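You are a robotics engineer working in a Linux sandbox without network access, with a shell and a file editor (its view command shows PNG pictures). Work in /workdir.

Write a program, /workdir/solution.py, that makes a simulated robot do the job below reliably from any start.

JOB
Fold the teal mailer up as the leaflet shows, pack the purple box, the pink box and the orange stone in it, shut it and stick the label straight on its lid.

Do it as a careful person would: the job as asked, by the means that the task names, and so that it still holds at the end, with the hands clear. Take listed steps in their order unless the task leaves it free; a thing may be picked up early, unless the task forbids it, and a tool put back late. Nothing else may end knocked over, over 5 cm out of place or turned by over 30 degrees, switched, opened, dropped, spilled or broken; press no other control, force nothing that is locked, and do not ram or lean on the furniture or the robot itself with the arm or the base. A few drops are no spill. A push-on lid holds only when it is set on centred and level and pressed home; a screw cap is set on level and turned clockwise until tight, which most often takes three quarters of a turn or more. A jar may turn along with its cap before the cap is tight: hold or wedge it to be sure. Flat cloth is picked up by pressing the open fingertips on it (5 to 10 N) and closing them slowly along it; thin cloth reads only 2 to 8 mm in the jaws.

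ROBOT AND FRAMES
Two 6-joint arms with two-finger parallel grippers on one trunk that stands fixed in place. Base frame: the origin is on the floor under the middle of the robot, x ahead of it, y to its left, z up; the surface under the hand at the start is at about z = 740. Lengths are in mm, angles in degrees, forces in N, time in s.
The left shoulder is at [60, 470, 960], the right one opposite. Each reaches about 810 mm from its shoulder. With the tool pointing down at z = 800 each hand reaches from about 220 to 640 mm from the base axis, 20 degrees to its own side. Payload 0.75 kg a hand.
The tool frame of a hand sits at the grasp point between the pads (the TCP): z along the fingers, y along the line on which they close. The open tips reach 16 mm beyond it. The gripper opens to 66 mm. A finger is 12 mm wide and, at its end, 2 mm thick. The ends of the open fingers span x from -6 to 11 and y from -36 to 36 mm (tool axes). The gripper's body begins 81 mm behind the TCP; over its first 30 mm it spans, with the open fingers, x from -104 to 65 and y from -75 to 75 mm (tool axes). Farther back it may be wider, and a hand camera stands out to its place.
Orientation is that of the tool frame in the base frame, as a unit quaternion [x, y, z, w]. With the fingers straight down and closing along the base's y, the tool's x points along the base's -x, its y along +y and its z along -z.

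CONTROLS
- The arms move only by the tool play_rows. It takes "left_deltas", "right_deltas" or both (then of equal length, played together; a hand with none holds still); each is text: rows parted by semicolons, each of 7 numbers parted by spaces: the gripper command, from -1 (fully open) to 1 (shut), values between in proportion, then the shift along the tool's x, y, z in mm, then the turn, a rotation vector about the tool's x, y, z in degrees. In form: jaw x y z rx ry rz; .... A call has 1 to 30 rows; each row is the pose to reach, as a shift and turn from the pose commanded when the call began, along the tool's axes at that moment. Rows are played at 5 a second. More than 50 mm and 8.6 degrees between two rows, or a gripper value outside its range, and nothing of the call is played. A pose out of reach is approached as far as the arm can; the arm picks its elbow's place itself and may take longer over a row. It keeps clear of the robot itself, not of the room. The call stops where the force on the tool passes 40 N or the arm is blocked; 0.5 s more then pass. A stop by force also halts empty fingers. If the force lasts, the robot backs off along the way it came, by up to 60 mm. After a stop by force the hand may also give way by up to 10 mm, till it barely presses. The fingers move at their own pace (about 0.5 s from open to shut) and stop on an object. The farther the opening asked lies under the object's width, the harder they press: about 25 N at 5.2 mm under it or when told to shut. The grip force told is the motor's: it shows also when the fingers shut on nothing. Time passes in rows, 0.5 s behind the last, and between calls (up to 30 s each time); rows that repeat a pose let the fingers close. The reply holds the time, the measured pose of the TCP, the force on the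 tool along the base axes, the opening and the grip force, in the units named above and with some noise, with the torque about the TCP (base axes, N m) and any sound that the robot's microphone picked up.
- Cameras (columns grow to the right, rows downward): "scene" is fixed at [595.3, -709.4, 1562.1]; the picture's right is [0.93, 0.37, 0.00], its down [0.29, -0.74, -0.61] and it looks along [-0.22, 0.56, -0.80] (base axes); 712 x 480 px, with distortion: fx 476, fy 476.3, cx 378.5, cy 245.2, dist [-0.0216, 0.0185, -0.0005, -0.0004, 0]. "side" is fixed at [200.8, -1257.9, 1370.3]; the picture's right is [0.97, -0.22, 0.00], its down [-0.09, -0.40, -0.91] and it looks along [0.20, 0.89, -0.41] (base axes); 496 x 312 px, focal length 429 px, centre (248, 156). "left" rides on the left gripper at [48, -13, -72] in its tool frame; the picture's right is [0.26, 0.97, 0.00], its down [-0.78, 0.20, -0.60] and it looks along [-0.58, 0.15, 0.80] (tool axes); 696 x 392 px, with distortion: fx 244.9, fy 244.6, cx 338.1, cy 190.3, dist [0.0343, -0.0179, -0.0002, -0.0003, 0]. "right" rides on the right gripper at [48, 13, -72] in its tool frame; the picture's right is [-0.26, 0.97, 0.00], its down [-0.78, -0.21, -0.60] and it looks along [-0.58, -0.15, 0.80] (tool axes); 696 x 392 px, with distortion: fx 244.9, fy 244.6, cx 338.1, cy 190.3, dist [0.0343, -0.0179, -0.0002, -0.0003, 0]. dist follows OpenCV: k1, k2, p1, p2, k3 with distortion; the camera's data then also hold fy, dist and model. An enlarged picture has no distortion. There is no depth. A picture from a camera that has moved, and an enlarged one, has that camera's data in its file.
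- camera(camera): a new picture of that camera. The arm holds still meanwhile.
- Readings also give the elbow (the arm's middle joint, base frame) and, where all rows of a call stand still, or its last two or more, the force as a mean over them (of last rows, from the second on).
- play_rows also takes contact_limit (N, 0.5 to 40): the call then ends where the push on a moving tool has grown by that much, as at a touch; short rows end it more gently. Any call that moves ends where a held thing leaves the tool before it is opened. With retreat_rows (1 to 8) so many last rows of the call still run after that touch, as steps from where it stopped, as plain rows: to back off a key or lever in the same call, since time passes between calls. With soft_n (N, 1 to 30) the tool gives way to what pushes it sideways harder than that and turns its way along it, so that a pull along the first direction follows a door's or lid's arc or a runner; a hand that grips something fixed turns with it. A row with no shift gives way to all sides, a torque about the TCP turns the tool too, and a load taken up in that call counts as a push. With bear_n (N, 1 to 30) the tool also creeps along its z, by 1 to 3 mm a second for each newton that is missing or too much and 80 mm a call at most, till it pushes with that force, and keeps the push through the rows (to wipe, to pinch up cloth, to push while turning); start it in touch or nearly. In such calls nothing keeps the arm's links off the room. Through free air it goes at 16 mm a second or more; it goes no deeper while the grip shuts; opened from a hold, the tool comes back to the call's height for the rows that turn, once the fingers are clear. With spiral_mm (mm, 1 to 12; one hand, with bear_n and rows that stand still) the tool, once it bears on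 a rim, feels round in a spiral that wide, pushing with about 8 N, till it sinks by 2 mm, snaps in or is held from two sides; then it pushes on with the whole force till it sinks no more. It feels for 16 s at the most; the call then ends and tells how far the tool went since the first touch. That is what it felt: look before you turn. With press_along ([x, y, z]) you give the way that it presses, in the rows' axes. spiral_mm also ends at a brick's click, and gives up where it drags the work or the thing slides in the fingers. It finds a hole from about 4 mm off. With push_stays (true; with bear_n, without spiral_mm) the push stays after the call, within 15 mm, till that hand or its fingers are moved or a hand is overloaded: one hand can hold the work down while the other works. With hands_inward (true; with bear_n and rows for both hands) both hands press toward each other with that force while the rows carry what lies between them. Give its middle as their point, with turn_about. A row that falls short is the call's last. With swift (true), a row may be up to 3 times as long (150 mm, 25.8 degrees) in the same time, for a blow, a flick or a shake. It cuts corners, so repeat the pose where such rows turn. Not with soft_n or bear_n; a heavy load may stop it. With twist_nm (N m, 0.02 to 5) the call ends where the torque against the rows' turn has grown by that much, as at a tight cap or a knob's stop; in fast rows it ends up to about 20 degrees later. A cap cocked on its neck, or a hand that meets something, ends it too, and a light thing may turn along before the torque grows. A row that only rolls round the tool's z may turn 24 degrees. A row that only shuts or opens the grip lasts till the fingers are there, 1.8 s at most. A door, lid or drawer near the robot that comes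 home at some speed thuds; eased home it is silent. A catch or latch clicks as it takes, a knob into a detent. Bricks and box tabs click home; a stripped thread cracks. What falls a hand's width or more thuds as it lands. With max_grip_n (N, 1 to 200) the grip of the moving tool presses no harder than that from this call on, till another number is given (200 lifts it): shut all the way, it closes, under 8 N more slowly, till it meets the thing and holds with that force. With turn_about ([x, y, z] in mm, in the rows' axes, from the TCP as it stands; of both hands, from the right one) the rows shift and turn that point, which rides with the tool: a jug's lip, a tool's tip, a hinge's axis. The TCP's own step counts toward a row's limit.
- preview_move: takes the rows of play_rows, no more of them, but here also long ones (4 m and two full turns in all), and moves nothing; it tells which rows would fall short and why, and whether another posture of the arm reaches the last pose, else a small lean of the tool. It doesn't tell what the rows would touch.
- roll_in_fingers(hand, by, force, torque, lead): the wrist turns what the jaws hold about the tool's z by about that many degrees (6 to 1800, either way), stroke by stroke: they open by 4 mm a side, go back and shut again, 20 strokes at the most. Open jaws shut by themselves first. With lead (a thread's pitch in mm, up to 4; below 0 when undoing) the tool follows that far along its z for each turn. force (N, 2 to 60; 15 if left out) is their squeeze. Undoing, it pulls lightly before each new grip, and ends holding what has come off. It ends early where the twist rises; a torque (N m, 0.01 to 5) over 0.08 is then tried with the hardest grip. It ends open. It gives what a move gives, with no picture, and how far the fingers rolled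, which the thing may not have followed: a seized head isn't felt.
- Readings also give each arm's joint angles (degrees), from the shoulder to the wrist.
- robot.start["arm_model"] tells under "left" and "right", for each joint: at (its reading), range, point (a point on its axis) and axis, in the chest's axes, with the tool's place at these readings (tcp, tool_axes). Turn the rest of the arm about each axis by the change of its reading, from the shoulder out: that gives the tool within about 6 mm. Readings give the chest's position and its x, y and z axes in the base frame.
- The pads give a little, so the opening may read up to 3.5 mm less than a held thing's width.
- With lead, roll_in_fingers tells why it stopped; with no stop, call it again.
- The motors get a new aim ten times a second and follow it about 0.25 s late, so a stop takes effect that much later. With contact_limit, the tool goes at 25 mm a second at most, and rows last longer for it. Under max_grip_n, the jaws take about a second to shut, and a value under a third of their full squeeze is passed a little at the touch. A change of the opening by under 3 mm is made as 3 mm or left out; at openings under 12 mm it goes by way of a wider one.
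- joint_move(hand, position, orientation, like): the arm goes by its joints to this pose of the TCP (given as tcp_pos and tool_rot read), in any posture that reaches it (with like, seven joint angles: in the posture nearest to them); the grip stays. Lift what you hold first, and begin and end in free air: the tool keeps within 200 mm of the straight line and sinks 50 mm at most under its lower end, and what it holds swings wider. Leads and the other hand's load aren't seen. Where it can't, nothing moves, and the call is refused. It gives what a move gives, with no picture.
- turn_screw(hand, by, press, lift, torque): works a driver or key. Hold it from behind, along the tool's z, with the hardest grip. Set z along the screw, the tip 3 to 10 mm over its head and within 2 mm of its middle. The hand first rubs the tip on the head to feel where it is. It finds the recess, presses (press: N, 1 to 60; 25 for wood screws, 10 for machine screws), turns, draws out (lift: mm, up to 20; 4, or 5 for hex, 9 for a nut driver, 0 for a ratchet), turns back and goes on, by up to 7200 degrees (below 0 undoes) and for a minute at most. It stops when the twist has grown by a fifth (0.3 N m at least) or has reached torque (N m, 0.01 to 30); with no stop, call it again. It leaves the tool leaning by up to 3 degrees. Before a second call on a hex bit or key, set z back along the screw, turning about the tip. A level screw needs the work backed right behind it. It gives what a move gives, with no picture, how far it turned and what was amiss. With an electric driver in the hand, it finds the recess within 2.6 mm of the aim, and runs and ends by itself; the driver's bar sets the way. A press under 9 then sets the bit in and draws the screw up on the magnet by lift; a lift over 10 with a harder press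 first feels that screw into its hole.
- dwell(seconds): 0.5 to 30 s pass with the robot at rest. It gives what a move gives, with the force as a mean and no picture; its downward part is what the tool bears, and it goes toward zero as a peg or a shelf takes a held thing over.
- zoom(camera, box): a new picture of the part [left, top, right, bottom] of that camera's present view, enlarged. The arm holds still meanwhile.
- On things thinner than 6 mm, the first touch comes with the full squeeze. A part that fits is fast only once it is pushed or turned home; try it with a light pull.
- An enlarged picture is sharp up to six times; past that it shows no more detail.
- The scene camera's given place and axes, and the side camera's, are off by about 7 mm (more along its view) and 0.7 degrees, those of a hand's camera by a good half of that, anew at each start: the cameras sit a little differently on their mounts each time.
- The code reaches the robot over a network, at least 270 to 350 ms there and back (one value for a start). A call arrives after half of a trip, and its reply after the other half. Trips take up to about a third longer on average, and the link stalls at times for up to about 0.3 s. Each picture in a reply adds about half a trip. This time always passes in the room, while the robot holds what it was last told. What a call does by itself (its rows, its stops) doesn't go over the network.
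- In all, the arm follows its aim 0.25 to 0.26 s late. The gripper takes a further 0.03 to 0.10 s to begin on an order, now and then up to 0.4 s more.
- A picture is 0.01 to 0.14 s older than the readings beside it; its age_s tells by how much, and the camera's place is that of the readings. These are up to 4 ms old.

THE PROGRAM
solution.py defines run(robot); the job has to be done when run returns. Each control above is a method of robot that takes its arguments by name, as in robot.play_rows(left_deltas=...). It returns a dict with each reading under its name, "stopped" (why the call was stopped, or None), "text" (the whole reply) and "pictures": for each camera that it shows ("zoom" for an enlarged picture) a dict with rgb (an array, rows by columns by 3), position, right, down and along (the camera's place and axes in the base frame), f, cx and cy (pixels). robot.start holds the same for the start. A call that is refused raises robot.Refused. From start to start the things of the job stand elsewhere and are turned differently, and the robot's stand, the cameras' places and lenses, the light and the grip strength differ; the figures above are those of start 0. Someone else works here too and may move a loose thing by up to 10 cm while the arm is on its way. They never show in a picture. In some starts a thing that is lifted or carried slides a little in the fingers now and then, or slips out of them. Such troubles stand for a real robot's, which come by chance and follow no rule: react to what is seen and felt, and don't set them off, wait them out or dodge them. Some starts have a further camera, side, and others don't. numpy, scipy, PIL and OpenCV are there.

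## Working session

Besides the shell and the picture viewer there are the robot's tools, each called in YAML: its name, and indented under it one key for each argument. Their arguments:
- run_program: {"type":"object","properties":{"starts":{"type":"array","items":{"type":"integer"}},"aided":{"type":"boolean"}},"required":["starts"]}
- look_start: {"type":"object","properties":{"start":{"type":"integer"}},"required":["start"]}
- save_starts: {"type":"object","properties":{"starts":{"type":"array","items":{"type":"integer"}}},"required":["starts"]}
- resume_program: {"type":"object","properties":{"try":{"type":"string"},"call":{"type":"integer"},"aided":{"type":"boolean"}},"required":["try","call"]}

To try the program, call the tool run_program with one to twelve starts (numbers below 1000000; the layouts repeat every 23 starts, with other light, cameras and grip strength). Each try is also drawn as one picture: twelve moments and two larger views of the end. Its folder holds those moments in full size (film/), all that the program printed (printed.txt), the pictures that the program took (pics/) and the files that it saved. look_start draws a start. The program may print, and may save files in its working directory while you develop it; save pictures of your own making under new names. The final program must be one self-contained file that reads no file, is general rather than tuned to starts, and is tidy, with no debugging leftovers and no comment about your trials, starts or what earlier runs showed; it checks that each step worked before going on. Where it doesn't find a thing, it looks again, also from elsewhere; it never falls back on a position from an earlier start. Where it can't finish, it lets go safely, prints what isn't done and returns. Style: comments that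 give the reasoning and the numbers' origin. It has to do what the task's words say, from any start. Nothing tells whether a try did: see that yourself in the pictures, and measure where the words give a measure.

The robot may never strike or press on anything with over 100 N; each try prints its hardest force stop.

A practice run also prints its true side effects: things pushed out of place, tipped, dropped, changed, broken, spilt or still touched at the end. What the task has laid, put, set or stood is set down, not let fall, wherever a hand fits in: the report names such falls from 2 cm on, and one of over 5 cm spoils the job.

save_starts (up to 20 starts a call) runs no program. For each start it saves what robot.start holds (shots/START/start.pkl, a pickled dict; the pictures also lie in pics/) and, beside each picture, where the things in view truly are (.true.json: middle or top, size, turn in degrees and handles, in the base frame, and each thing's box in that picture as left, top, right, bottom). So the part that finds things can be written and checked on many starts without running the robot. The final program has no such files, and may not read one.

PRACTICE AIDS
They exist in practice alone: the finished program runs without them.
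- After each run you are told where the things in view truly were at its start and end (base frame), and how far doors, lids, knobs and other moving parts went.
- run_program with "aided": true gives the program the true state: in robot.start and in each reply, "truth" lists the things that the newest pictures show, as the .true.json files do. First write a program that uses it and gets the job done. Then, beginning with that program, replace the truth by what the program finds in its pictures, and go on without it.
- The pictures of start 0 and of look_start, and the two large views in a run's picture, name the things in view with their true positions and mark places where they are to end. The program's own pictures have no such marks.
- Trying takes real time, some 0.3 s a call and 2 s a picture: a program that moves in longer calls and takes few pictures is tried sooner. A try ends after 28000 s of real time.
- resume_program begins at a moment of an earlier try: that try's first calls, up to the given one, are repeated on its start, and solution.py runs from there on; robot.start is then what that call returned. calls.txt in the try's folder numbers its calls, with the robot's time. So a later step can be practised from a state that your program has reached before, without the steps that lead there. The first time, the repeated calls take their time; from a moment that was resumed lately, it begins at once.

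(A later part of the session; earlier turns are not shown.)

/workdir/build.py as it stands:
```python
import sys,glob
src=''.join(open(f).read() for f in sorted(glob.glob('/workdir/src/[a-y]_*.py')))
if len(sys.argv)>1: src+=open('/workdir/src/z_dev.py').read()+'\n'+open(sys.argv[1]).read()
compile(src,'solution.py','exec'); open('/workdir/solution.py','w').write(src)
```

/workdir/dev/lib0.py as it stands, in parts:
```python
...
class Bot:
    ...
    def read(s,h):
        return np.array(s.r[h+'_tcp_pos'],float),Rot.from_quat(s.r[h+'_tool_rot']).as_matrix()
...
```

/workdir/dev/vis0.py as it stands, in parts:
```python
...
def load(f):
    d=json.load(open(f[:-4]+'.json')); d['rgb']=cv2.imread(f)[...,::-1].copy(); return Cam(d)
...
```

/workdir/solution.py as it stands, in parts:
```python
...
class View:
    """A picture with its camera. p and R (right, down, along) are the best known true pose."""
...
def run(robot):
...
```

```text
start 26: the program ran to its end; ended at 111 s after 44 calls; force stops 0; side effects: none; picture: runs/081_start26/film.png
truly, at the start (base frame, mm): teal mailer middle [376.0, 25.0, 741.0], turned -98.0 degrees; purple box middle [508.0, 326.0, 748.0], turned 2.0 degrees; teal mailer inside top [380.0, 25.0, 743.0], turned -98.0 degrees; pink box middle [448.0, -295.0, 748.0], turned 95.0 degrees; orange stone middle [545.0, -173.0, 749.0], turned -21.0 degrees; label middle [529.0, -357.0, 815.0], turned -110.0 degrees; teal mailer left front ear middle [312.0, 148.0, 741.0], turned to -0.0 degrees (shut 90.0, open 0.0); teal mailer left outer wall middle [393.0, 147.0, 741.0], turned to -0.0 degrees (shut 90.0, open 0.0); teal mailer left wall top middle [397.0, 179.0, 741.0], turned to 0.0 degrees (shut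 90.0, open 0.0); teal mailer front wall middle [296.0, 37.0, 741.0], turned to -0.0 degrees (shut 90.0, open 0.0); teal mailer left inner wall middle [402.0, 210.0, 741.0], turned to 0.0 degrees (shut 90.0, open 0.0); teal mailer left back ear middle [471.0, 126.0, 741.0], turned to 0.0 degrees (shut 90.0, open 0.0); teal mailer back wall middle [457.0, 14.0, 741.0], turned to -0.0 degrees (shut 90.0, open 0.0); teal mailer right inner wall middle [351.0, -159.0, 741.0], turned to 0.0 degrees (shut 90.0, open 0.0); teal mailer right wall top middle [355.0, -128.0, 741.0], turned to 0.0 degrees (shut 90.0, open 0.0); teal mailer right front ear middle [281.0, -75.0, 741.0], turned to -0.0 degrees (shut 90.0, open 0.0)
truly, at the end (base frame, mm): teal mailer middle [376.0, 25.0, 741.0], turned -98.0 degrees; purple box middle [508.0, 326.0, 748.0], turned 2.0 degrees; teal mailer inside top [380.0, 25.0, 743.0], turned -98.0 degrees; pink box middle [448.0, -295.0, 748.0], turned 95.0 degrees; orange stone middle [545.0, -173.0, 749.0], turned -21.0 degrees; label middle [529.0, -357.0, 815.0], turned -110.0 degrees; teal mailer left inner wall middle [402.0, 210.0, 741.0], turned to 0.0 degrees (shut 90.0, open 0.0); label feeder middle [564.0, -370.0, 777.0], turned -110.0 degrees; teal mailer right inner wall middle [351.0, -159.0, 741.0], turned to 0.0 degrees (shut 90.0, open 0.0); teal mailer left wall top middle [397.0, 179.0, 741.0], turned to 0.0 degrees (shut 90.0, open 0.0); teal mailer left front ear middle [312.0, 148.0, 741.0], turned to -0.0 degrees (shut 90.0, open 0.0); teal mailer right wall top middle [355.0, -128.0, 741.0], turned to 0.0 degrees (shut 90.0, open 0.0); teal mailer left outer wall middle [393.0, 147.0, 741.0], turned to -0.0 degrees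 (shut 90.0, open 0.0); teal mailer right outer wall middle [359.0, -96.0, 741.0], turned to -0.0 degrees (shut 90.0, open 0.0); teal mailer right front ear middle [281.0, -75.0, 741.0], turned to -0.0 degrees (shut 90.0, open 0.0); teal mailer left back ear middle [471.0, 126.0, 741.0], turned to 0.0 degrees (shut 90.0, open 0.0)
truly, parts that move: teal mailer left front ear turns from 90 (shut) to 0 (open) degrees: -0 at the start, -0 to -0 on the way, -0 at the end; teal mailer left outer wall turns from 90 (shut) to 0 (open) degrees: -0 at the start, -0 to -0 on the way, -0 at the end; teal mailer left wall top turns from 90 (shut) to 0 (open) degrees: 0 at the start, 0 to 0 on the way, 0 at the end; teal mailer front wall turns from 90 (shut) to 0 (open) degrees: -0 at the start, -0 to -0 on the way, -0 at the end; teal mailer left inner wall turns from 90 (shut) to 0 (open) degrees: 0 at the start, 0 to 0 on the way, 0 at the end; teal mailer left back ear turns from 90 (shut) to 0 (open) degrees: 0 at the start, 0 to 0 on the way, 0 at the end; teal mailer back wall turns from 90 (shut) to 0 (open) degrees: -0 at the start, -0 to -0 on the way, -0 at the end; teal mailer right inner wall turns from 90 (shut) to 0 (open) degrees: 0 at the start, 0 to 0 on the way, 0 at the end

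start 27: the program ran to its end; ended at 109 s after 44 calls; force stops 0; side effects: none; picture: runs/081_start27/film.png
truly, at the start (base frame, mm): teal mailer middle [301.0, -17.0, 741.0], turned -107.0 degrees; purple box middle [244.0, 231.0, 748.0], turned 1.0 degrees; teal mailer inside top [305.0, -19.0, 743.0], turned -107.0 degrees; pink box middle [230.0, -417.0, 748.0], turned 86.0 degrees; orange stone middle [429.0, -262.0, 749.0], turned 146.0 degrees; label middle [331.0, -420.0, 815.0], turned -68.0 degrees; label feeder middle [365.0, -407.0, 777.0], turned -68.0 degrees; mailer leaflet middle [601.0, -383.0, 873.0], turned -89.0 degrees; teal mailer front wall middle [224.0, 6.0, 741.0], turned to -0.0 degrees (shut 90.0, open 0.0); teal mailer left outer wall middle [337.0, 100.0, 741.0], turned to -0.0 degrees (shut 90.0, open 0.0); teal mailer left front ear middle [258.0, 114.0, 741.0], turned to -0.0 degrees (shut 90.0, open 0.0); teal mailer back wall middle [380.0, -41.0, 741.0], turned to -0.0 degrees (shut 90.0, open 0.0); teal mailer left wall top middle [347.0, 131.0, 741.0], turned to 0.0 degrees (shut 90.0, open 0.0); teal mailer left back ear middle [411.0, 67.0, 741.0], turned to 0.0 degrees (shut 90.0, open 0.0); teal mailer right outer wall middle [266.0, -135.0, 741.0], turned to -0.0 degrees (shut 90.0, open 0.0); teal mailer right front ear middle [192.0, -102.0, 741.0], turned to -0.0 degrees (shut 90.0, open 0.0)
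truly, at the end (base frame, mm): teal mailer middle [301.0, -17.0, 741.0], turned -107.0 degrees; purple box middle [244.0, 231.0, 748.0], turned 1.0 degrees; teal mailer inside top [305.0, -19.0, 743.0], turned -107.0 degrees; pink box middle [230.0, -417.0, 748.0], turned 86.0 degrees; orange stone middle [429.0, -262.0, 749.0], turned 146.0 degrees; label middle [331.0, -420.0, 815.0], turned -68.0 degrees; label feeder middle [365.0, -407.0, 777.0], turned -68.0 degrees; teal mailer right inner wall middle [247.0, -196.0, 741.0], turned to 0.0 degrees (shut 90.0, open 0.0); mailer leaflet middle [601.0, -383.0, 873.0], turned -89.0 degrees; teal mailer right wall top middle [256.0, -165.0, 741.0], turned to 0.0 degrees (shut 90.0, open 0.0); teal mailer left inner wall middle [356.0, 161.0, 741.0], turned to 0.0 degrees (shut 90.0, open 0.0); teal mailer right back ear middle [345.0, -149.0, 741.0], turned to 0.0 degrees (shut 90.0, open 0.0); teal mailer right lid wing middle [426.0, -164.0, 741.0], turned to 0.0 degrees (shut 90.0, open 0.0); teal mailer right outer wall middle [266.0, -135.0, 741.0], turned to -0.0 degrees (shut 90.0, open 0.0); teal mailer left wall top middle [347.0, 131.0, 741.0], turned to 0.0 degrees (shut 90.0, open 0.0); teal mailer left front ear middle [258.0, 114.0, 741.0], turned to -0.0 degrees (shut 90.0, open 0.0)
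truly, parts that move: teal mailer front wall turns from 90 (shut) to 0 (open) degrees: -0 at the start, -0 to -0 on the way, -0 at the end; teal mailer left outer wall turns from 90 (shut) to 0 (open) degrees: -0 at the start, -0 to -0 on the way, -0 at the end; teal mailer left front ear turns from 90 (shut) to 0 (open) degrees: -0 at the start, -0 to -0 on the way, -0 at the end; teal mailer back wall turns from 90 (shut) to 0 (open) degrees: -0 at the start, -0 to -0 on the way, -0 at the end; teal mailer left wall top turns from 90 (shut) to 0 (open) degrees: 0 at the start, 0 to 0 on the way, 0 at the end; teal mailer left back ear turns from 90 (shut) to 0 (open) degrees: 0 at the start, 0 to 0 on the way, 0 at the end; teal mailer right outer wall turns from 90 (shut) to 0 (open) degrees: -0 at the start, -0 to -0 on the way, -0 at the end; teal mailer right front ear turns from 90 (shut) to 0 (open) degrees: -0 at the start, -0 to -0 on the way, -0 at the end

start 28: the program ran to its end; ended at 112 s after 44 calls; force stops 0; side effects: none; picture: runs/081_start28/film.png
truly, at the start (base frame, mm): teal mailer middle [394.0, -1.0, 741.0], turned 12.0 degrees; purple box middle [337.0, 313.0, 748.0], turned 18.0 degrees; teal mailer inside top [393.0, 3.0, 743.0], turned 12.0 degrees; pink box middle [319.0, -443.0, 748.0], turned 2.0 degrees; orange stone middle [356.0, -308.0, 749.0], turned -178.0 degrees; label middle [438.0, -372.0, 815.0], turned -74.0 degrees; label feeder middle [473.0, -362.0, 777.0], turned -74.0 degrees; teal mailer left back ear middle [266.0, 53.0, 741.0], turned to 0.0 degrees (shut 90.0, open 0.0); teal mailer left outer wall middle [274.0, -27.0, 741.0], turned to -0.0 degrees (shut 90.0, open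 0.0); teal mailer left lid wing middle [258.0, 135.0, 741.0], turned to 0.0 degrees (shut 90.0, open 0.0); teal mailer left wall top middle [242.0, -34.0, 741.0], turned to -0.0 degrees (shut 90.0, open 0.0); teal mailer back wall middle [376.0, 79.0, 741.0], turned to -0.0 degrees (shut 90.0, open 0.0); teal mailer left inner wall middle [211.0, -41.0, 741.0], turned to 0.0 degrees (shut 90.0, open 0.0); teal mailer lid middle [359.0, 157.0, 741.0], turned to -0.0 degrees (shut 90.0, open 0.0); mailer leaflet middle [666.0, -364.0, 873.0], turned -89.0 degrees; teal mailer left front ear middle [301.0, -103.0, 741.0], turned to -0.0 degrees (shut 90.0, open 0.0)
truly, at the end (base frame, mm): teal mailer middle [394.0, -1.0, 741.0], turned 12.0 degrees; purple box middle [337.0, 313.0, 748.0], turned 18.0 degrees; teal mailer inside top [393.0, 3.0, 743.0], turned 12.0 degrees; pink box middle [319.0, -443.0, 748.0], turned 2.0 degrees; orange stone middle [356.0, -308.0, 749.0], turned -178.0 degrees; label middle [438.0, -372.0, 815.0], turned -74.0 degrees; label feeder middle [473.0, -362.0, 777.0], turned -74.0 degrees; teal mailer tuck flap middle [342.0, 231.0, 741.0], turned to -0.0 degrees (shut 90.0, open 0.0); teal mailer lid middle [359.0, 157.0, 741.0], turned to -0.0 degrees (shut 90.0, open 0.0); teal mailer right lid wing middle [459.0, 179.0, 741.0], turned to 0.0 degrees (shut 90.0, open 0.0); teal mailer left lid wing middle [258.0, 135.0, 741.0], turned to 0.0 degrees (shut 90.0, open 0.0); teal mailer left front ear middle [301.0, -103.0, 741.0], turned to -0.0 degrees (shut 90.0, open 0.0); mailer leaflet middle [666.0, -364.0, 873.0], turned -89.0 degrees; teal mailer back wall middle [376.0, 79.0, 741.0], turned to -0.0 degrees (shut 90.0,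 open 0.0); teal mailer front wall middle [411.0, -80.0, 741.0], turned to -0.0 degrees (shut 90.0, open 0.0); teal mailer right back ear middle [486.0, 102.0, 741.0], turned to 0.0 degrees (shut 90.0, open 0.0)
truly, parts that move: teal mailer left back ear turns from 90 (shut) to 0 (open) degrees: 0 at the start, 0 to 0 on the way, 0 at the end; teal mailer left outer wall turns from 90 (shut) to 0 (open) degrees: -0 at the start, -0 to -0 on the way, -0 at the end; teal mailer left lid wing turns from 90 (shut) to 0 (open) degrees: 0 at the start, 0 to 0 on the way, 0 at the end; teal mailer left wall top turns from 90 (shut) to 0 (open) degrees: -0 at the start, -0 to -0 on the way, -0 at the end; teal mailer back wall turns from 90 (shut) to 0 (open) degrees: -0 at the start, -0 to -0 on the way, -0 at the end; teal mailer left inner wall turns from 90 (shut) to 0 (open) degrees: 0 at the start, 0 to 0 on the way, 0 at the end; teal mailer lid turns from 90 (shut) to 0 (open) degrees: -0 at the start, -0 to -0 on the way, -0 at the end; teal mailer left front ear turns from 90 (shut) to 0 (open) degrees: -0 at the start, -0 to -0 on the way, -0 at the end

start 29: the program ran to its end; ended at 110 s after 44 calls; force stops 0; side effects: none; picture: runs/081_start29/film.png
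truly, at the start (base frame, mm): teal mailer middle [424.0, 191.0, 741.0], turned -52.0 degrees; purple box middle [380.0, 442.0, 748.0], turned -11.0 degrees; teal mailer inside top [427.0, 193.0, 743.0], turned -52.0 degrees; pink box middle [350.0, -108.0, 748.0], turned -104.0 degrees; orange stone middle [436.0, -104.0, 749.0], turned -16.0 degrees; label middle [427.0, -298.0, 815.0], turned -99.0 degrees; teal mailer left outer wall middle [348.0, 287.0, 741.0], turned to -0.0 degrees (shut 90.0, open 0.0); teal mailer back wall middle [488.0, 242.0, 741.0], turned to -0.0 degrees (shut 90.0, open 0.0); teal mailer front wall middle [360.0, 141.0, 741.0], turned to -0.0 degrees (shut 90.0, open 0.0); teal mailer left back ear middle [417.0, 329.0, 741.0], turned to 0.0 degrees (shut 90.0, open 0.0); teal mailer left front ear middle [291.0, 230.0, 741.0], turned to -0.0 degrees (shut 90.0, open 0.0); teal mailer left wall top middle [328.0, 312.0, 741.0], turned to 0.0 degrees (shut 90.0, open 0.0); teal mailer right front ear middle [431.0, 53.0, 741.0], turned to -0.0 degrees (shut 90.0, open 0.0); teal mailer left inner wall middle [308.0, 337.0, 741.0], turned to 0.0 degrees (shut 90.0, open 0.0); teal mailer lid middle [550.0, 291.0, 741.0], turned to -0.0 degrees (shut 90.0, open 0.0); teal mailer right outer wall middle [500.0, 95.0, 741.0], turned to -0.0 degrees (shut 90.0, open 0.0)
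truly, at the end (base frame, mm): teal mailer middle [424.0, 191.0, 741.0], turned -52.0 degrees; purple box middle [380.0, 442.0, 748.0], turned -11.0 degrees; teal mailer inside top [427.0, 193.0, 743.0], turned -52.0 degrees; pink box middle [350.0, -108.0, 748.0], turned -104.0 degrees; orange stone middle [436.0, -104.0, 749.0], turned -16.0 degrees; label middle [427.0, -298.0, 815.0], turned -99.0 degrees; teal mailer left inner wall middle [308.0, 337.0, 741.0], turned to 0.0 degrees (shut 90.0, open 0.0); teal mailer left wall top middle [328.0, 312.0, 741.0], turned to 0.0 degrees (shut 90.0, open 0.0); teal mailer left outer wall middle [348.0, 287.0, 741.0], turned to -0.0 degrees (shut 90.0, open 0.0); teal mailer left back ear middle [417.0, 329.0, 741.0], turned to 0.0 degrees (shut 90.0, open 0.0); label feeder middle [463.0, -304.0, 777.0], turned -99.0 degrees; teal mailer left front ear middle [291.0, 230.0, 741.0], turned to -0.0 degrees (shut 90.0, open 0.0); teal mailer left lid wing middle [487.0, 372.0, 741.0], turned to 0.0 degrees (shut 90.0, open 0.0); teal mailer back wall middle [488.0, 242.0, 741.0], turned to -0.0 degrees (shut 90.0, open 0.0); teal mailer front wall middle [360.0, 141.0, 741.0], turned to -0.0 degrees (shut 90.0, open 0.0); teal mailer lid middle [550.0, 291.0, 741.0], turned to -0.0 degrees (shut 90.0, open 0.0)
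truly, parts that move: teal mailer left outer wall turns from 90 (shut) to 0 (open) degrees: -0 at the start, -0 to -0 on the way, -0 at the end; teal mailer back wall turns from 90 (shut) to 0 (open) degrees: -0 at the start, -0 to -0 on the way, -0 at the end; teal mailer front wall turns from 90 (shut) to 0 (open) degrees: -0 at the start, -0 to -0 on the way, -0 at the end; teal mailer left back ear turns from 90 (shut) to 0 (open) degrees: 0 at the start, 0 to 0 on the way, 0 at the end; teal mailer left front ear turns from 90 (shut) to 0 (open) degrees: -0 at the start, -0 to -0 on the way, -0 at the end; teal mailer left wall top turns from 90 (shut) to 0 (open) degrees: 0 at the start, 0 to 0 on the way, 0 at the end; teal mailer right front ear turns from 90 (shut) to 0 (open) degrees: -0 at the start, -0 to -0 on the way, -0 at the end; teal mailer left inner wall turns from 90 (shut) to 0 (open) degrees: 0 at the start, 0 to 0 on the way, 0 at the end

start 30: the program ran to its end; ended at 112 s after 44 calls; force stops 0; side effects: none; picture: runs/081_start30/film.png
truly, at the start (base frame, mm): teal mailer middle [303.0, 18.0, 741.0], turned -108.0 degrees; purple box middle [400.0, 328.0, 748.0], turned -10.0 degrees; teal mailer inside top [307.0, 16.0, 743.0], turned -108.0 degrees; pink box middle [293.0, -352.0, 748.0], turned -120.0 degrees; orange stone middle [288.0, -235.0, 749.0], turned 48.0 degrees; label middle [408.0, -267.0, 815.0], turned -109.0 degrees; label feeder middle [443.0, -280.0, 777.0], turned -109.0 degrees; teal mailer right lid wing middle [425.0, -130.0, 741.0], turned to 0.0 degrees (shut 90.0, open 0.0); teal mailer right back ear middle [345.0, -114.0, 741.0], turned to 0.0 degrees (shut 90.0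, open 0.0); teal mailer back wall middle [381.0, -8.0, 741.0], turned to -0.0 degrees (shut 90.0, open 0.0); teal mailer left back ear middle [414.0, 100.0, 741.0], turned to 0.0 degrees (shut 90.0, open 0.0); teal mailer left outer wall middle [341.0, 134.0, 741.0], turned to -0.0 degrees (shut 90.0, open 0.0); teal mailer right inner wall middle [246.0, -160.0, 741.0], turned to 0.0 degrees (shut 90.0, open 0.0); mailer leaflet middle [653.0, -261.0, 873.0], turned -92.0 degrees; teal mailer right wall top middle [255.0, -130.0, 741.0], turned to 0.0 degrees (shut 90.0, open 0.0); teal mailer front wall middle [226.0, 43.0, 741.0], turned to -0.0 degrees (shut 90.0, open 0.0)
truly, at the end (base frame, mm): teal mailer middle [303.0, 18.0, 741.0], turned -108.0 degrees; purple box middle [400.0, 328.0, 748.0], turned -10.0 degrees; teal mailer inside top [307.0, 16.0, 743.0], turned -108.0 degrees; pink box middle [293.0, -352.0, 748.0], turned -120.0 degrees; orange stone middle [288.0, -235.0, 749.0], turned 48.0 degrees; label middle [408.0, -267.0, 815.0], turned -109.0 degrees; label feeder middle [443.0, -280.0, 777.0], turned -109.0 degrees; teal mailer left inner wall middle [361.0, 195.0, 741.0], turned to 0.0 degrees (shut 90.0, open 0.0); teal mailer left wall top middle [351.0, 165.0, 741.0], turned to 0.0 degrees (shut 90.0, open 0.0); teal mailer left front ear middle [262.0, 150.0, 741.0], turned to -0.0 degrees (shut 90.0, open 0.0); teal mailer right inner wall middle [246.0, -160.0, 741.0], turned to 0.0 degrees (shut 90.0, open 0.0); teal mailer left outer wall middle [341.0, 134.0, 741.0], turned to -0.0 degrees (shut 90.0, open 0.0); teal mailer right wall top middle [255.0, -130.0, 741.0], turned to 0.0 degrees (shut 90.0, open 0.0); teal mailer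 right back ear middle [345.0, -114.0, 741.0], turned to 0.0 degrees (shut 90.0, open 0.0); teal mailer right lid wing middle [425.0, -130.0, 741.0], turned to 0.0 degrees (shut 90.0, open 0.0); teal mailer right outer wall middle [265.0, -99.0, 741.0], turned to -0.0 degrees (shut 90.0, open 0.0)
truly, parts that move: teal mailer right lid wing turns from 90 (shut) to 0 (open) degrees: 0 at the start, 0 to 0 on the way, 0 at the end; teal mailer right back ear turns from 90 (shut) to 0 (open) degrees: 0 at the start, 0 to 0 on the way, 0 at the end; teal mailer back wall turns from 90 (shut) to 0 (open) degrees: -0 at the start, -0 to -0 on the way, -0 at the end; teal mailer left back ear turns from 90 (shut) to 0 (open) degrees: 0 at the start, 0 to 0 on the way, 0 at the end; teal mailer left outer wall turns from 90 (shut) to 0 (open) degrees: -0 at the start, -0 to -0 on the way, -0 at the end; teal mailer right inner wall turns from 90 (shut) to 0 (open) degrees: 0 at the start, 0 to 0 on the way, 0 at the end; teal mailer right wall top turns from 90 (shut) to 0 (open) degrees: 0 at the start, 0 to 0 on the way, 0 at the end; teal mailer front wall turns from 90 (shut) to 0 (open) degrees: -0 at the start, -0 to -0 on the way, -0 at the end

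start 31: the program ran to its end; ended at 114 s after 44 calls; force stops 0; side effects: none; picture: runs/081_start31/film.png
truly, at the start (base frame, mm): teal mailer middle [323.0, 133.0, 741.0], turned -91.0 degrees; purple box middle [458.0, 416.0, 748.0], turned 160.0 degrees; teal mailer inside top [327.0, 133.0, 743.0], turned -91.0 degrees; pink box middle [297.0, -286.0, 748.0], turned -3.0 degrees; orange stone middle [535.0, -92.0, 749.0], turned 90.0 degrees; label middle [421.0, -211.0, 815.0], turned -90.0 degrees; teal mailer left back ear middle [405.0, 245.0, 741.0], turned to 0.0 degrees (shut 90.0, open 0.0); teal mailer back wall middle [405.0, 132.0, 741.0], turned to -0.0 degrees (shut 90.0, open 0.0); teal mailer left outer wall middle [325.0, 256.0, 741.0], turned to -0.0 degrees (shut 90.0, open 0.0); teal mailer left wall top middle [326.0, 288.0, 741.0], turned to 0.0 degrees (shut 90.0, open 0.0); teal mailer left lid wing middle [487.0, 234.0, 741.0], turned to 0.0 degrees (shut 90.0, open 0.0); teal mailer left inner wall middle [326.0, 320.0, 741.0], turned to 0.0 degrees (shut 90.0, open 0.0); teal mailer lid middle [485.0, 131.0, 741.0], turned to -0.0 degrees (shut 90.0, open 0.0); teal mailer left front ear middle [245.0, 247.0, 741.0], turned to -0.0 degrees (shut 90.0, open 0.0); teal mailer front wall middle [242.0, 135.0, 741.0], turned to -0.0 degrees (shut 90.0, open 0.0); teal mailer right inner wall middle [320.0, -53.0, 741.0], turned to 0.0 degrees (shut 90.0, open 0.0)
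truly, at the end (base frame, mm): teal mailer middle [323.0, 133.0, 741.0], turned -91.0 degrees; purple box middle [458.0, 416.0, 748.0], turned 160.0 degrees; teal mailer inside top [327.0, 133.0, 743.0], turned -91.0 degrees; pink box middle [297.0, -286.0, 748.0], turned -3.0 degrees; orange stone middle [535.0, -92.0, 749.0], turned 90.0 degrees; label middle [421.0, -211.0, 815.0], turned -90.0 degrees; teal mailer left inner wall middle [326.0, 320.0, 741.0], turned to 0.0 degrees (shut 90.0, open 0.0); teal mailer left wall top middle [326.0, 288.0, 741.0], turned to 0.0 degrees (shut 90.0, open 0.0); teal mailer left outer wall middle [325.0, 256.0, 741.0], turned to -0.0 degrees (shut 90.0, open 0.0); teal mailer left front ear middle [245.0, 247.0, 741.0], turned to -0.0 degrees (shut 90.0, open 0.0); teal mailer left back ear middle [405.0, 245.0, 741.0], turned to 0.0 degrees (shut 90.0, open 0.0); label feeder middle [458.0, -211.0, 777.0], turned -90.0 degrees; teal mailer left lid wing middle [487.0, 234.0, 741.0], turned to 0.0 degrees (shut 90.0, open 0.0); teal mailer front wall middle [242.0, 135.0, 741.0], turned to -0.0 degrees (shut 90.0, open 0.0); teal mailer back wall middle [405.0, 132.0, 741.0], turned to -0.0 degrees (shut 90.0, open 0.0); teal mailer lid middle [485.0, 131.0, 741.0], turned to -0.0 degrees (shut 90.0, open 0.0)
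truly, parts that move: teal mailer left back ear turns from 90 (shut) to 0 (open) degrees: 0 at the start, 0 to 0 on the way, 0 at the end; teal mailer back wall turns from 90 (shut) to 0 (open) degrees: -0 at the start, -0 to -0 on the way, -0 at the end; teal mailer left outer wall turns from 90 (shut) to 0 (open) degrees: -0 at the start, -0 to -0 on the way, -0 at the end; teal mailer left wall top turns from 90 (shut) to 0 (open) degrees: 0 at the start, 0 to 0 on the way, 0 at the end; teal mailer left lid wing turns from 90 (shut) to 0 (open) degrees: 0 at the start, 0 to 0 on the way, 0 at the end; teal mailer left inner wall turns from 90 (shut) to 0 (open) degrees: 0 at the start, 0 to 0 on the way, 0 at the end; teal mailer lid turns from 90 (shut) to 0 (open) degrees: -0 at the start, -0 to -0 on the way, -0 at the end; teal mailer left front ear turns from 90 (shut) to 0 (open) degrees: -0 at the start, -0 to -0 on the way, -0 at the end

start 32: the program ran to its end; ended at 110 s after 44 calls; force stops 0; side effects: none; picture: runs/081_start32/film.png
truly, at the start (base frame, mm): teal mailer middle [437.0, 146.0, 741.0], turned 69.0 degrees; purple box middle [372.0, 387.0, 748.0], turned 77.0 degrees; teal mailer inside top [433.0, 148.0, 743.0], turned 69.0 degrees; pink box middle [306.0, -273.0, 748.0], turned -58.0 degrees; orange stone middle [419.0, -168.0, 749.0], turned -131.0 degrees; label middle [422.0, -352.0, 815.0], turned -85.0 degrees; teal mailer back wall middle [361.0, 175.0, 741.0], turned to -0.0 degrees (shut 90.0, open 0.0); teal mailer left back ear middle [322.0, 69.0, 741.0], turned to 0.0 degrees (shut 90.0, open 0.0); teal mailer lid middle [286.0, 204.0, 741.0], turned to -0.0 degrees (shut 90.0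, open 0.0); teal mailer left lid wing middle [249.0, 107.0, 741.0], turned to 0.0 degrees (shut 90.0, open 0.0); teal mailer left outer wall middle [394.0, 32.0, 741.0], turned to -0.0 degrees (shut 90.0, open 0.0); teal mailer tuck flap middle [215.0, 231.0, 741.0], turned to -0.0 degrees (shut 90.0, open 0.0); teal mailer left wall top middle [382.0, 2.0, 741.0], turned to 0.0 degrees (shut 90.0, open 0.0); teal mailer right back ear middle [402.0, 280.0, 741.0], turned to 0.0 degrees (shut 90.0, open 0.0); teal mailer right lid wing middle [322.0, 300.0, 741.0], turned to 0.0 degrees (shut 90.0, open 0.0); teal mailer left inner wall middle [371.0, -28.0, 741.0], turned to 0.0 degrees (shut 90.0, open 0.0)
truly, at the end (base frame, mm): teal mailer middle [437.0, 146.0, 741.0], turned 69.0 degrees; purple box middle [372.0, 387.0, 748.0], turned 77.0 degrees; teal mailer inside top [433.0, 148.0, 743.0], turned 69.0 degrees; pink box middle [306.0, -273.0, 748.0], turned -58.0 degrees; orange stone middle [419.0, -168.0, 749.0], turned -131.0 degrees; label middle [422.0, -352.0, 815.0], turned -85.0 degrees; teal mailer right lid wing middle [322.0, 300.0, 741.0], turned to 0.0 degrees (shut 90.0, open 0.0); label feeder middle [459.0, -348.0, 777.0], turned -85.0 degrees; teal mailer right back ear middle [402.0, 280.0, 741.0], turned to 0.0 degrees (shut 90.0, open 0.0); teal mailer tuck flap middle [215.0, 231.0, 741.0], turned to -0.0 degrees (shut 90.0, open 0.0); teal mailer lid middle [286.0, 204.0, 741.0], turned to -0.0 degrees (shut 90.0, open 0.0); teal mailer right inner wall middle [503.0, 321.0, 741.0], turned to 0.0 degrees (shut 90.0, open 0.0); teal mailer right wall top middle [492.0, 291.0, 741.0], turned to 0.0 degrees (shut 90.0, open 0.0);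 teal mailer right outer wall middle [481.0, 261.0, 741.0], turned to -0.0 degrees (shut 90.0, open 0.0); teal mailer back wall middle [361.0, 175.0, 741.0], turned to -0.0 degrees (shut 90.0, open 0.0); teal mailer left lid wing middle [249.0, 107.0, 741.0], turned to 0.0 degrees (shut 90.0, open 0.0)
truly, parts that move: teal mailer back wall turns from 90 (shut) to 0 (open) degrees: -0 at the start, -0 to -0 on the way, -0 at the end; teal mailer left back ear turns from 90 (shut) to 0 (open) degrees: 0 at the start, 0 to 0 on the way, 0 at the end; teal mailer lid turns from 90 (shut) to 0 (open) degrees: -0 at the start, -0 to -0 on the way, -0 at the end; teal mailer left lid wing turns from 90 (shut) to 0 (open) degrees: 0 at the start, 0 to 0 on the way, 0 at the end; teal mailer left outer wall turns from 90 (shut) to 0 (open) degrees: -0 at the start, -0 to -0 on the way, -0 at the end; teal mailer tuck flap turns from 90 (shut) to 0 (open) degrees: -0 at the start, -0 to -0 on the way, -0 at the end; teal mailer left wall top turns from 90 (shut) to 0 (open) degrees: 0 at the start, 0 to 0 on the way, 0 at the end; teal mailer right back ear turns from 90 (shut) to 0 (open) degrees: 0 at the start, 0 to 0 on the way, 0 at the end

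start 33: the program ran to its end; ended at 113 s after 44 calls; force stops 0; side effects: none; picture: runs/081_start33/film.png
truly, at the start (base frame, mm): teal mailer middle [344.0, -70.0, 741.0], turned -93.0 degrees; purple box middle [391.0, 240.0, 748.0], turned 153.0 degrees; teal mailer inside top [348.0, -70.0, 743.0], turned -93.0 degrees; pink box middle [262.0, -416.0, 748.0], turned 25.0 degrees; orange stone middle [324.0, -319.0, 749.0], turned -69.0 degrees; label middle [447.0, -293.0, 815.0], turned -100.0 degrees; teal mailer left front ear middle [270.0, 47.0, 741.0], turned to -0.0 degrees (shut 90.0, open 0.0); teal mailer front wall middle [263.0, -65.0, 741.0], turned to -0.0 degrees (shut 90.0, open 0.0); teal mailer left outer wall middle [351.0, 52.0, 741.0], turned to -0.0 degrees (shut 90.0, open 0.0); teal mailer left wall top middle [353.0, 85.0, 741.0], turned to 0.0 degrees (shut 90.0, open 0.0); teal mailer left inner wall middle [355.0, 116.0, 741.0], turned to 0.0 degrees (shut 90.0, open 0.0); teal mailer left back ear middle [430.0, 38.0, 741.0], turned to 0.0 degrees (shut 90.0, open 0.0); teal mailer back wall middle [425.0, -75.0, 741.0], turned to -0.0 degrees (shut 90.0, open 0.0); teal mailer right inner wall middle [333.0, -256.0, 741.0], turned to 0.0 degrees (shut 90.0, open 0.0); label feeder middle [483.0, -300.0, 777.0], turned -100.0 degrees; teal mailer right front ear middle [257.0, -178.0, 741.0], turned to -0.0 degrees (shut 90.0, open 0.0)
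truly, at the end (base frame, mm): teal mailer middle [344.0, -70.0, 741.0], turned -93.0 degrees; purple box middle [391.0, 240.0, 748.0], turned 153.0 degrees; teal mailer inside top [348.0, -70.0, 743.0], turned -93.0 degrees; pink box middle [262.0, -416.0, 748.0], turned 25.0 degrees; orange stone middle [324.0, -319.0, 749.0], turned -69.0 degrees; label middle [447.0, -293.0, 815.0], turned -100.0 degrees; teal mailer right inner wall middle [333.0, -256.0, 741.0], turned to 0.0 degrees (shut 90.0, open 0.0); label feeder middle [483.0, -300.0, 777.0], turned -100.0 degrees; teal mailer right wall top middle [335.0, -225.0, 741.0], turned to 0.0 degrees (shut 90.0, open 0.0); teal mailer right outer wall middle [337.0, -192.0, 741.0], turned to -0.0 degrees (shut 90.0, open 0.0); teal mailer right front ear middle [257.0, -178.0, 741.0], turned to -0.0 degrees (shut 90.0, open 0.0); teal mailer right back ear middle [417.0, -187.0, 741.0], turned to 0.0 degrees (shut 90.0, open 0.0); teal mailer left inner wall middle [355.0, 116.0, 741.0], turned to 0.0 degrees (shut 90.0, open 0.0); teal mailer right lid wing middle [499.0, -182.0, 741.0], turned to 0.0 degrees (shut 90.0, open 0.0); mailer leaflet middle [667.0, -377.0, 873.0], turned -90.0 degrees; teal mailer left wall top middle [353.0, 85.0, 741.0], turned to 0.0 degrees (shut 90.0, open 0.0)
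truly, parts that move: teal mailer left front ear turns from 90 (shut) to 0 (open) degrees: -0 at the start, -0 to -0 on the way, -0 at the end; teal mailer front wall turns from 90 (shut) to 0 (open) degrees: -0 at the start, -0 to -0 on the way, -0 at the end; teal mailer left outer wall turns from 90 (shut) to 0 (open) degrees: -0 at the start, -0 to -0 on the way, -0 at the end; teal mailer left wall top turns from 90 (shut) to 0 (open) degrees: 0 at the start, 0 to 0 on the way, 0 at the end; teal mailer left inner wall turns from 90 (shut) to 0 (open) degrees: 0 at the start, 0 to 0 on the way, 0 at the end; teal mailer left back ear turns from 90 (shut) to 0 (open) degrees: 0 at the start, 0 to 0 on the way, 0 at the end; teal mailer back wall turns from 90 (shut) to 0 (open) degrees: -0 at the start, -0 to -0 on the way, -0 at the end; teal mailer right inner wall turns from 90 (shut) to 0 (open) degrees: 0 at the start, 0 to 0 on the way, 0 at the end

start 34: the program ran to its end; ended at 109 s after 44 calls; force stops 0; side effects: none; picture: runs/081_start34/film.png
truly, at the start (base frame, mm): teal mailer middle [446.0, 135.0, 741.0], turned 117.0 degrees; purple box middle [401.0, 390.0, 748.0], turned 118.0 degrees; teal mailer inside top [442.0, 134.0, 743.0], turned 117.0 degrees; pink box middle [369.0, -229.0, 748.0], turned 36.0 degrees; orange stone middle [436.0, -375.0, 749.0], turned -9.0 degrees; label middle [542.0, -172.0, 815.0], turned -80.0 degrees; teal mailer left lid wing middle [347.0, -29.0, 741.0], turned to 0.0 degrees (shut 90.0, open 0.0); label feeder middle [579.0, -166.0, 777.0], turned -80.0 degrees; teal mailer left back ear middle [425.0, -1.0, 741.0], turned to 0.0 degrees (shut 90.0, open 0.0);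 teal mailer left inner wall middle [529.0, -32.0, 741.0], turned to 0.0 degrees (shut 90.0, open 0.0); teal mailer left wall top middle [515.0, -3.0, 741.0], turned to 0.0 degrees (shut 90.0, open 0.0); teal mailer left outer wall middle [501.0, 26.0, 741.0], turned to -0.0 degrees (shut 90.0, open 0.0); teal mailer right lid wing middle [255.0, 156.0, 741.0], turned to 0.0 degrees (shut 90.0, open 0.0); teal mailer lid middle [301.0, 63.0, 741.0], turned to -0.0 degrees (shut 90.0, open 0.0); teal mailer tuck flap middle [233.0, 29.0, 741.0], turned to -0.0 degrees (shut 90.0, open 0.0); teal mailer back wall middle [373.0, 99.0, 741.0], turned to -0.0 degrees (shut 90.0, open 0.0)
truly, at the end (base frame, mm): teal mailer middle [446.0, 135.0, 741.0], turned 117.0 degrees; purple box middle [401.0, 390.0, 748.0], turned 118.0 degrees; teal mailer inside top [442.0, 134.0, 743.0], turned 117.0 degrees; pink box middle [369.0, -229.0, 748.0], turned 36.0 degrees; orange stone middle [436.0, -375.0, 749.0], turned -9.0 degrees; label middle [542.0, -172.0, 815.0], turned -80.0 degrees; teal mailer right inner wall middle [363.0, 302.0, 741.0], turned to 0.0 degrees (shut 90.0, open 0.0); teal mailer right wall top middle [377.0, 274.0, 741.0], turned to 0.0 degrees (shut 90.0, open 0.0); teal mailer right outer wall middle [391.0, 245.0, 741.0], turned to -0.0 degrees (shut 90.0, open 0.0); teal mailer right back ear middle [324.0, 201.0, 741.0], turned to 0.0 degrees (shut 90.0, open 0.0); teal mailer right front ear middle [467.0, 272.0, 741.0], turned to -0.0 degrees (shut 90.0, open 0.0); teal mailer right lid wing middle [255.0, 156.0, 741.0], turned to 0.0 degrees (shut 90.0, open 0.0); teal mailer back wall middle [373.0, 99.0, 741.0], turned to -0.0 degrees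 (shut 90.0, open 0.0); teal mailer front wall middle [519.0, 172.0, 741.0], turned to 0.0 degrees (shut 90.0, open 0.0); teal mailer lid middle [301.0, 63.0, 741.0], turned to -0.0 degrees (shut 90.0, open 0.0); label feeder middle [579.0, -166.0, 777.0], turned -80.0 degrees
truly, parts that move: teal mailer left lid wing turns from 90 (shut) to 0 (open) degrees: 0 at the start, 0 to 0 on the way, 0 at the end; teal mailer left back ear turns from 90 (shut) to 0 (open) degrees: 0 at the start, 0 to 0 on the way, 0 at the end; teal mailer left inner wall turns from 90 (shut) to 0 (open) degrees: 0 at the start, 0 to 0 on the way, 0 at the end; teal mailer left wall top turns from 90 (shut) to 0 (open) degrees: 0 at the start, 0 to 0 on the way, 0 at the end; teal mailer left outer wall turns from 90 (shut) to 0 (open) degrees: -0 at the start, -0 to -0 on the way, -0 at the end; teal mailer right lid wing turns from 90 (shut) to 0 (open) degrees: 0 at the start, 0 to 0 on the way, 0 at the end; teal mailer lid turns from 90 (shut) to 0 (open) degrees: -0 at the start, -0 to -0 on the way, -0 at the end; teal mailer tuck flap turns from 90 (shut) to 0 (open) degrees: -0 at the start, -0 to -0 on the way, -0 at the end
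```

```bash
cd /workdir; for d in $(ls -d runs/* | tail -12); do echo $d $(grep -E '^(blank|cal)' $d/log.txt | sed 's/np.float64//g' | sed -E 's/([0-9]\.[0-9]{1})[0-9]+/\1/g' | tr '\n' ' ') $(grep -E '^right' $d/log.txt | sed 's/\] \[.*/]/'); done
```

```text
runs/081_start23 blank 370.0 55.0 -96.0 0.5 cal ((380.8), (40.7), (-98.2)) 14 78.9 right [0.5 0.7 0.4 0.8 0.4 0.5 0.6 0.9 0.7 0.5 0.8 0.7 0.5 0.6]
runs/081_start24 blank 365.0 30.0 -56.0 1.1 cal ((353.5), (32.2), (-58.0)) 14 80.6 right [1.3 0.6 0.6 0.8 0.9 0.8 0.5 0.4 0.4 0.5 0.4 0.6 0.4 0.7]
runs/081_start25 blank 395.0 45.0 -20.0 0.5 cal ((403.7), (66.3), (-19.1)) 14 80.1 right [0.6 0.5 0.4 0.7 0.2 0.5 0.4 0.5 0.4 0.5 0.6 0.6 0.7 0.5]
runs/081_start26 blank 350.0 25.0 -96.0 0.5 cal ((375.7), (22.5), (-97.8)) 14 82.0 right [0.5 0.8 0.5 0.9 0.3 0.3 0.8 0.6 0.6 0.4 0.5 0.5 0.6 0.6]
runs/081_start27 blank 295.0 -5.0 -108.0 0.9 cal ((300.6), (-19.2), (-107.0)) 14 78.7 right [0.6 0.6 0.6 1. 0.5 0.2 0.6 0.9 0.6 0.4 0.8 0.6 0.5 0.5]
runs/081_start28 blank 390.0 -10.0 12.0 0.3 cal ((398.4), (-3.7), (12.8)) 14 78.7 right [0.6 0.5 0.4 0.3 0.8 0.7 0.7 0.9 0.9 0.9 0.6 0.9 0.5 0.4]
runs/081_start29 blank 415.0 200.0 -52.0 1.2 cal ((430.2), (190.4), (-51.7)) 14 74.9 right [1.1 0.7 0.4 0.7 0.6 0.5 0.7 1. 0.6 0.9 0.4 0.2 0.6 0.4]
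runs/081_start30 blank 305.0 15.0 -108.0 1.1 cal ((310.7), (16.3), (-108.0)) 14 83.2 right [0.9 0.8 0.7 1.2 0.2 0.3 0.9 0.9 0.5 0.5 0.6 0.5 0.6 0.2]
runs/081_start31 blank 325.0 125.0 -92.0 0.8 cal ((328.3), (129.8), (-91.1)) 14 77.8 right [0.5 1.1 0.5 1.1 0.7 0.5 0.7 0.8 0.5 0.4 0.7 0.5 0.4 0.5]
runs/081_start32 blank 455.0 150.0 68.0 1.1 cal ((440.2), (147.5), (69.4)) 14 77.8 right [0.7 0.4 0.4 0.7 0.4 0.5 0.5 0.9 0.5 0.6 0.8 0.5 0.5 0.4]
runs/081_start33 blank 360.0 -60.0 -92.0 0.7 cal ((340.2), (-70.3), (-93.3)) 14 80.0 right [0.6 0.5 0.3 0.8 0.3 0.5 0.5 0.7 0.6 0.3 0.6 0.4 0.5 0.6]
runs/081_start34 blank 460.0 160.0 116.0 0.9 cal ((449.2), (132.7), (116.0)) 14 76.9 right [0.6 0.7 0.4 0.4 0.4 0.2 0.4 0.7 0.4 0.6 0.9 0.6 0.7 0.5]
```

```bash
cd /workdir && cat > common.py <<'EOF'
import pickle,sys,glob,os,subprocess,time
subprocess.run('python3 build.py',shell=True,cwd='/workdir')
exec(open('/workdir/solution.py').read())
np.set_printoptions(precision=1,suppress=True,linewidth=200)
T=pickle.load(open('/workdir/truths.pkl','rb'))
def unkeep(d): return View(dict(rgb=d['rgb'],position=d['p'],right=d['R'][:,0],down=d['R'][:,1],along=d['R'][:,2],f=d['f'][0],fy=d['f'][1],cx=d['centre'][0]+.5,cy=d['centre'][1]+.5,dist=d['dist']))
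def survey(s):
    D=pickle.load(open(sorted(glob.glob(f'/workdir/runs/*_start{s}/survey.pkl'))[-1],'rb'))
    D['views']=[unkeep(k) for c,k,_ in D['cal']]; D['sc']=unkeep(D['scene']); return D
def sheet(ims,cols,w=None):
    ims=[np.nan_to_num(i).clip(0,255).astype(np.uint8) for i in ims]; ims=[np.dstack([i]*3) if i.ndim==2 else i for i in ims]
    h0,w0=ims[0].shape[:2]; w=w or w0; h=h0*w//w0
    ims=[cv2.resize(i,(w,h),interpolation=cv2.INTER_AREA) for i in ims]; ims+=[ims[0]*0]*(-len(ims)%cols)
    cv2.imwrite('/workdir/m.png',np.vstack([np.hstack(ims[k:k+cols]) for k in range(0,len(ims),cols)])[...,::-1])
def log(*a): print(*a)
EOF
cat > t41.py <<'EOF'
exec(open('common.py').read())
ims=[]
for s in (23,25,27,31):
    D=survey(s); ims+=[D['views'][k].rgb for k in (7,8,17,18)]
sheet(ims,4,420)
for s in range(23,35):
    D=survey(s); print(s,D['truth'].get('mailer leaflet'))
EOF
python3 t41.py | cut -c1-150
```

```text
23 {'name': 'mailer leaflet', 'centre': [752.0, -310.0, 873.0], 'size': [420.0, 193.0, 265.0], 'yaw': -88.0, 'tilt': 0, 'foot_top_z': [740.0, 1005.0],
24 {'name': 'mailer leaflet', 'centre': [714.0, -243.0, 873.0], 'size': [420.0, 193.0, 265.0], 'yaw': -90.0, 'tilt': 0, 'foot_top_z': [740.0, 1005.0],
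25 {'name': 'mailer leaflet', 'centre': [667.0, -277.0, 873.0], 'size': [420.0, 193.0, 265.0], 'yaw': -90.0, 'tilt': 0, 'foot_top_z': [740.0, 1005.0],
26 None
27 {'name': 'mailer leaflet', 'centre': [601.0, -383.0, 873.0], 'size': [420.0, 193.0, 265.0], 'yaw': -89.0, 'tilt': 0, 'foot_top_z': [740.0, 1005.0],
28 {'name': 'mailer leaflet', 'centre': [666.0, -364.0, 873.0], 'size': [420.0, 193.0, 265.0], 'yaw': -89.0, 'tilt': 0, 'foot_top_z': [740.0, 1005.0],
29 None
30 {'name': 'mailer leaflet', 'centre': [653.0, -261.0, 873.0], 'size': [420.0, 193.0, 265.0], 'yaw': -92.0, 'tilt': 0, 'foot_top_z': [740.0, 1005.0],
31 None
32 None
33 {'name': 'mailer leaflet', 'centre': [667.0, -377.0, 873.0], 'size': [420.0, 193.0, 265.0], 'yaw': -90.0, 'tilt': 0, 'foot_top_z': [740.0, 1005.0],
34 None
```

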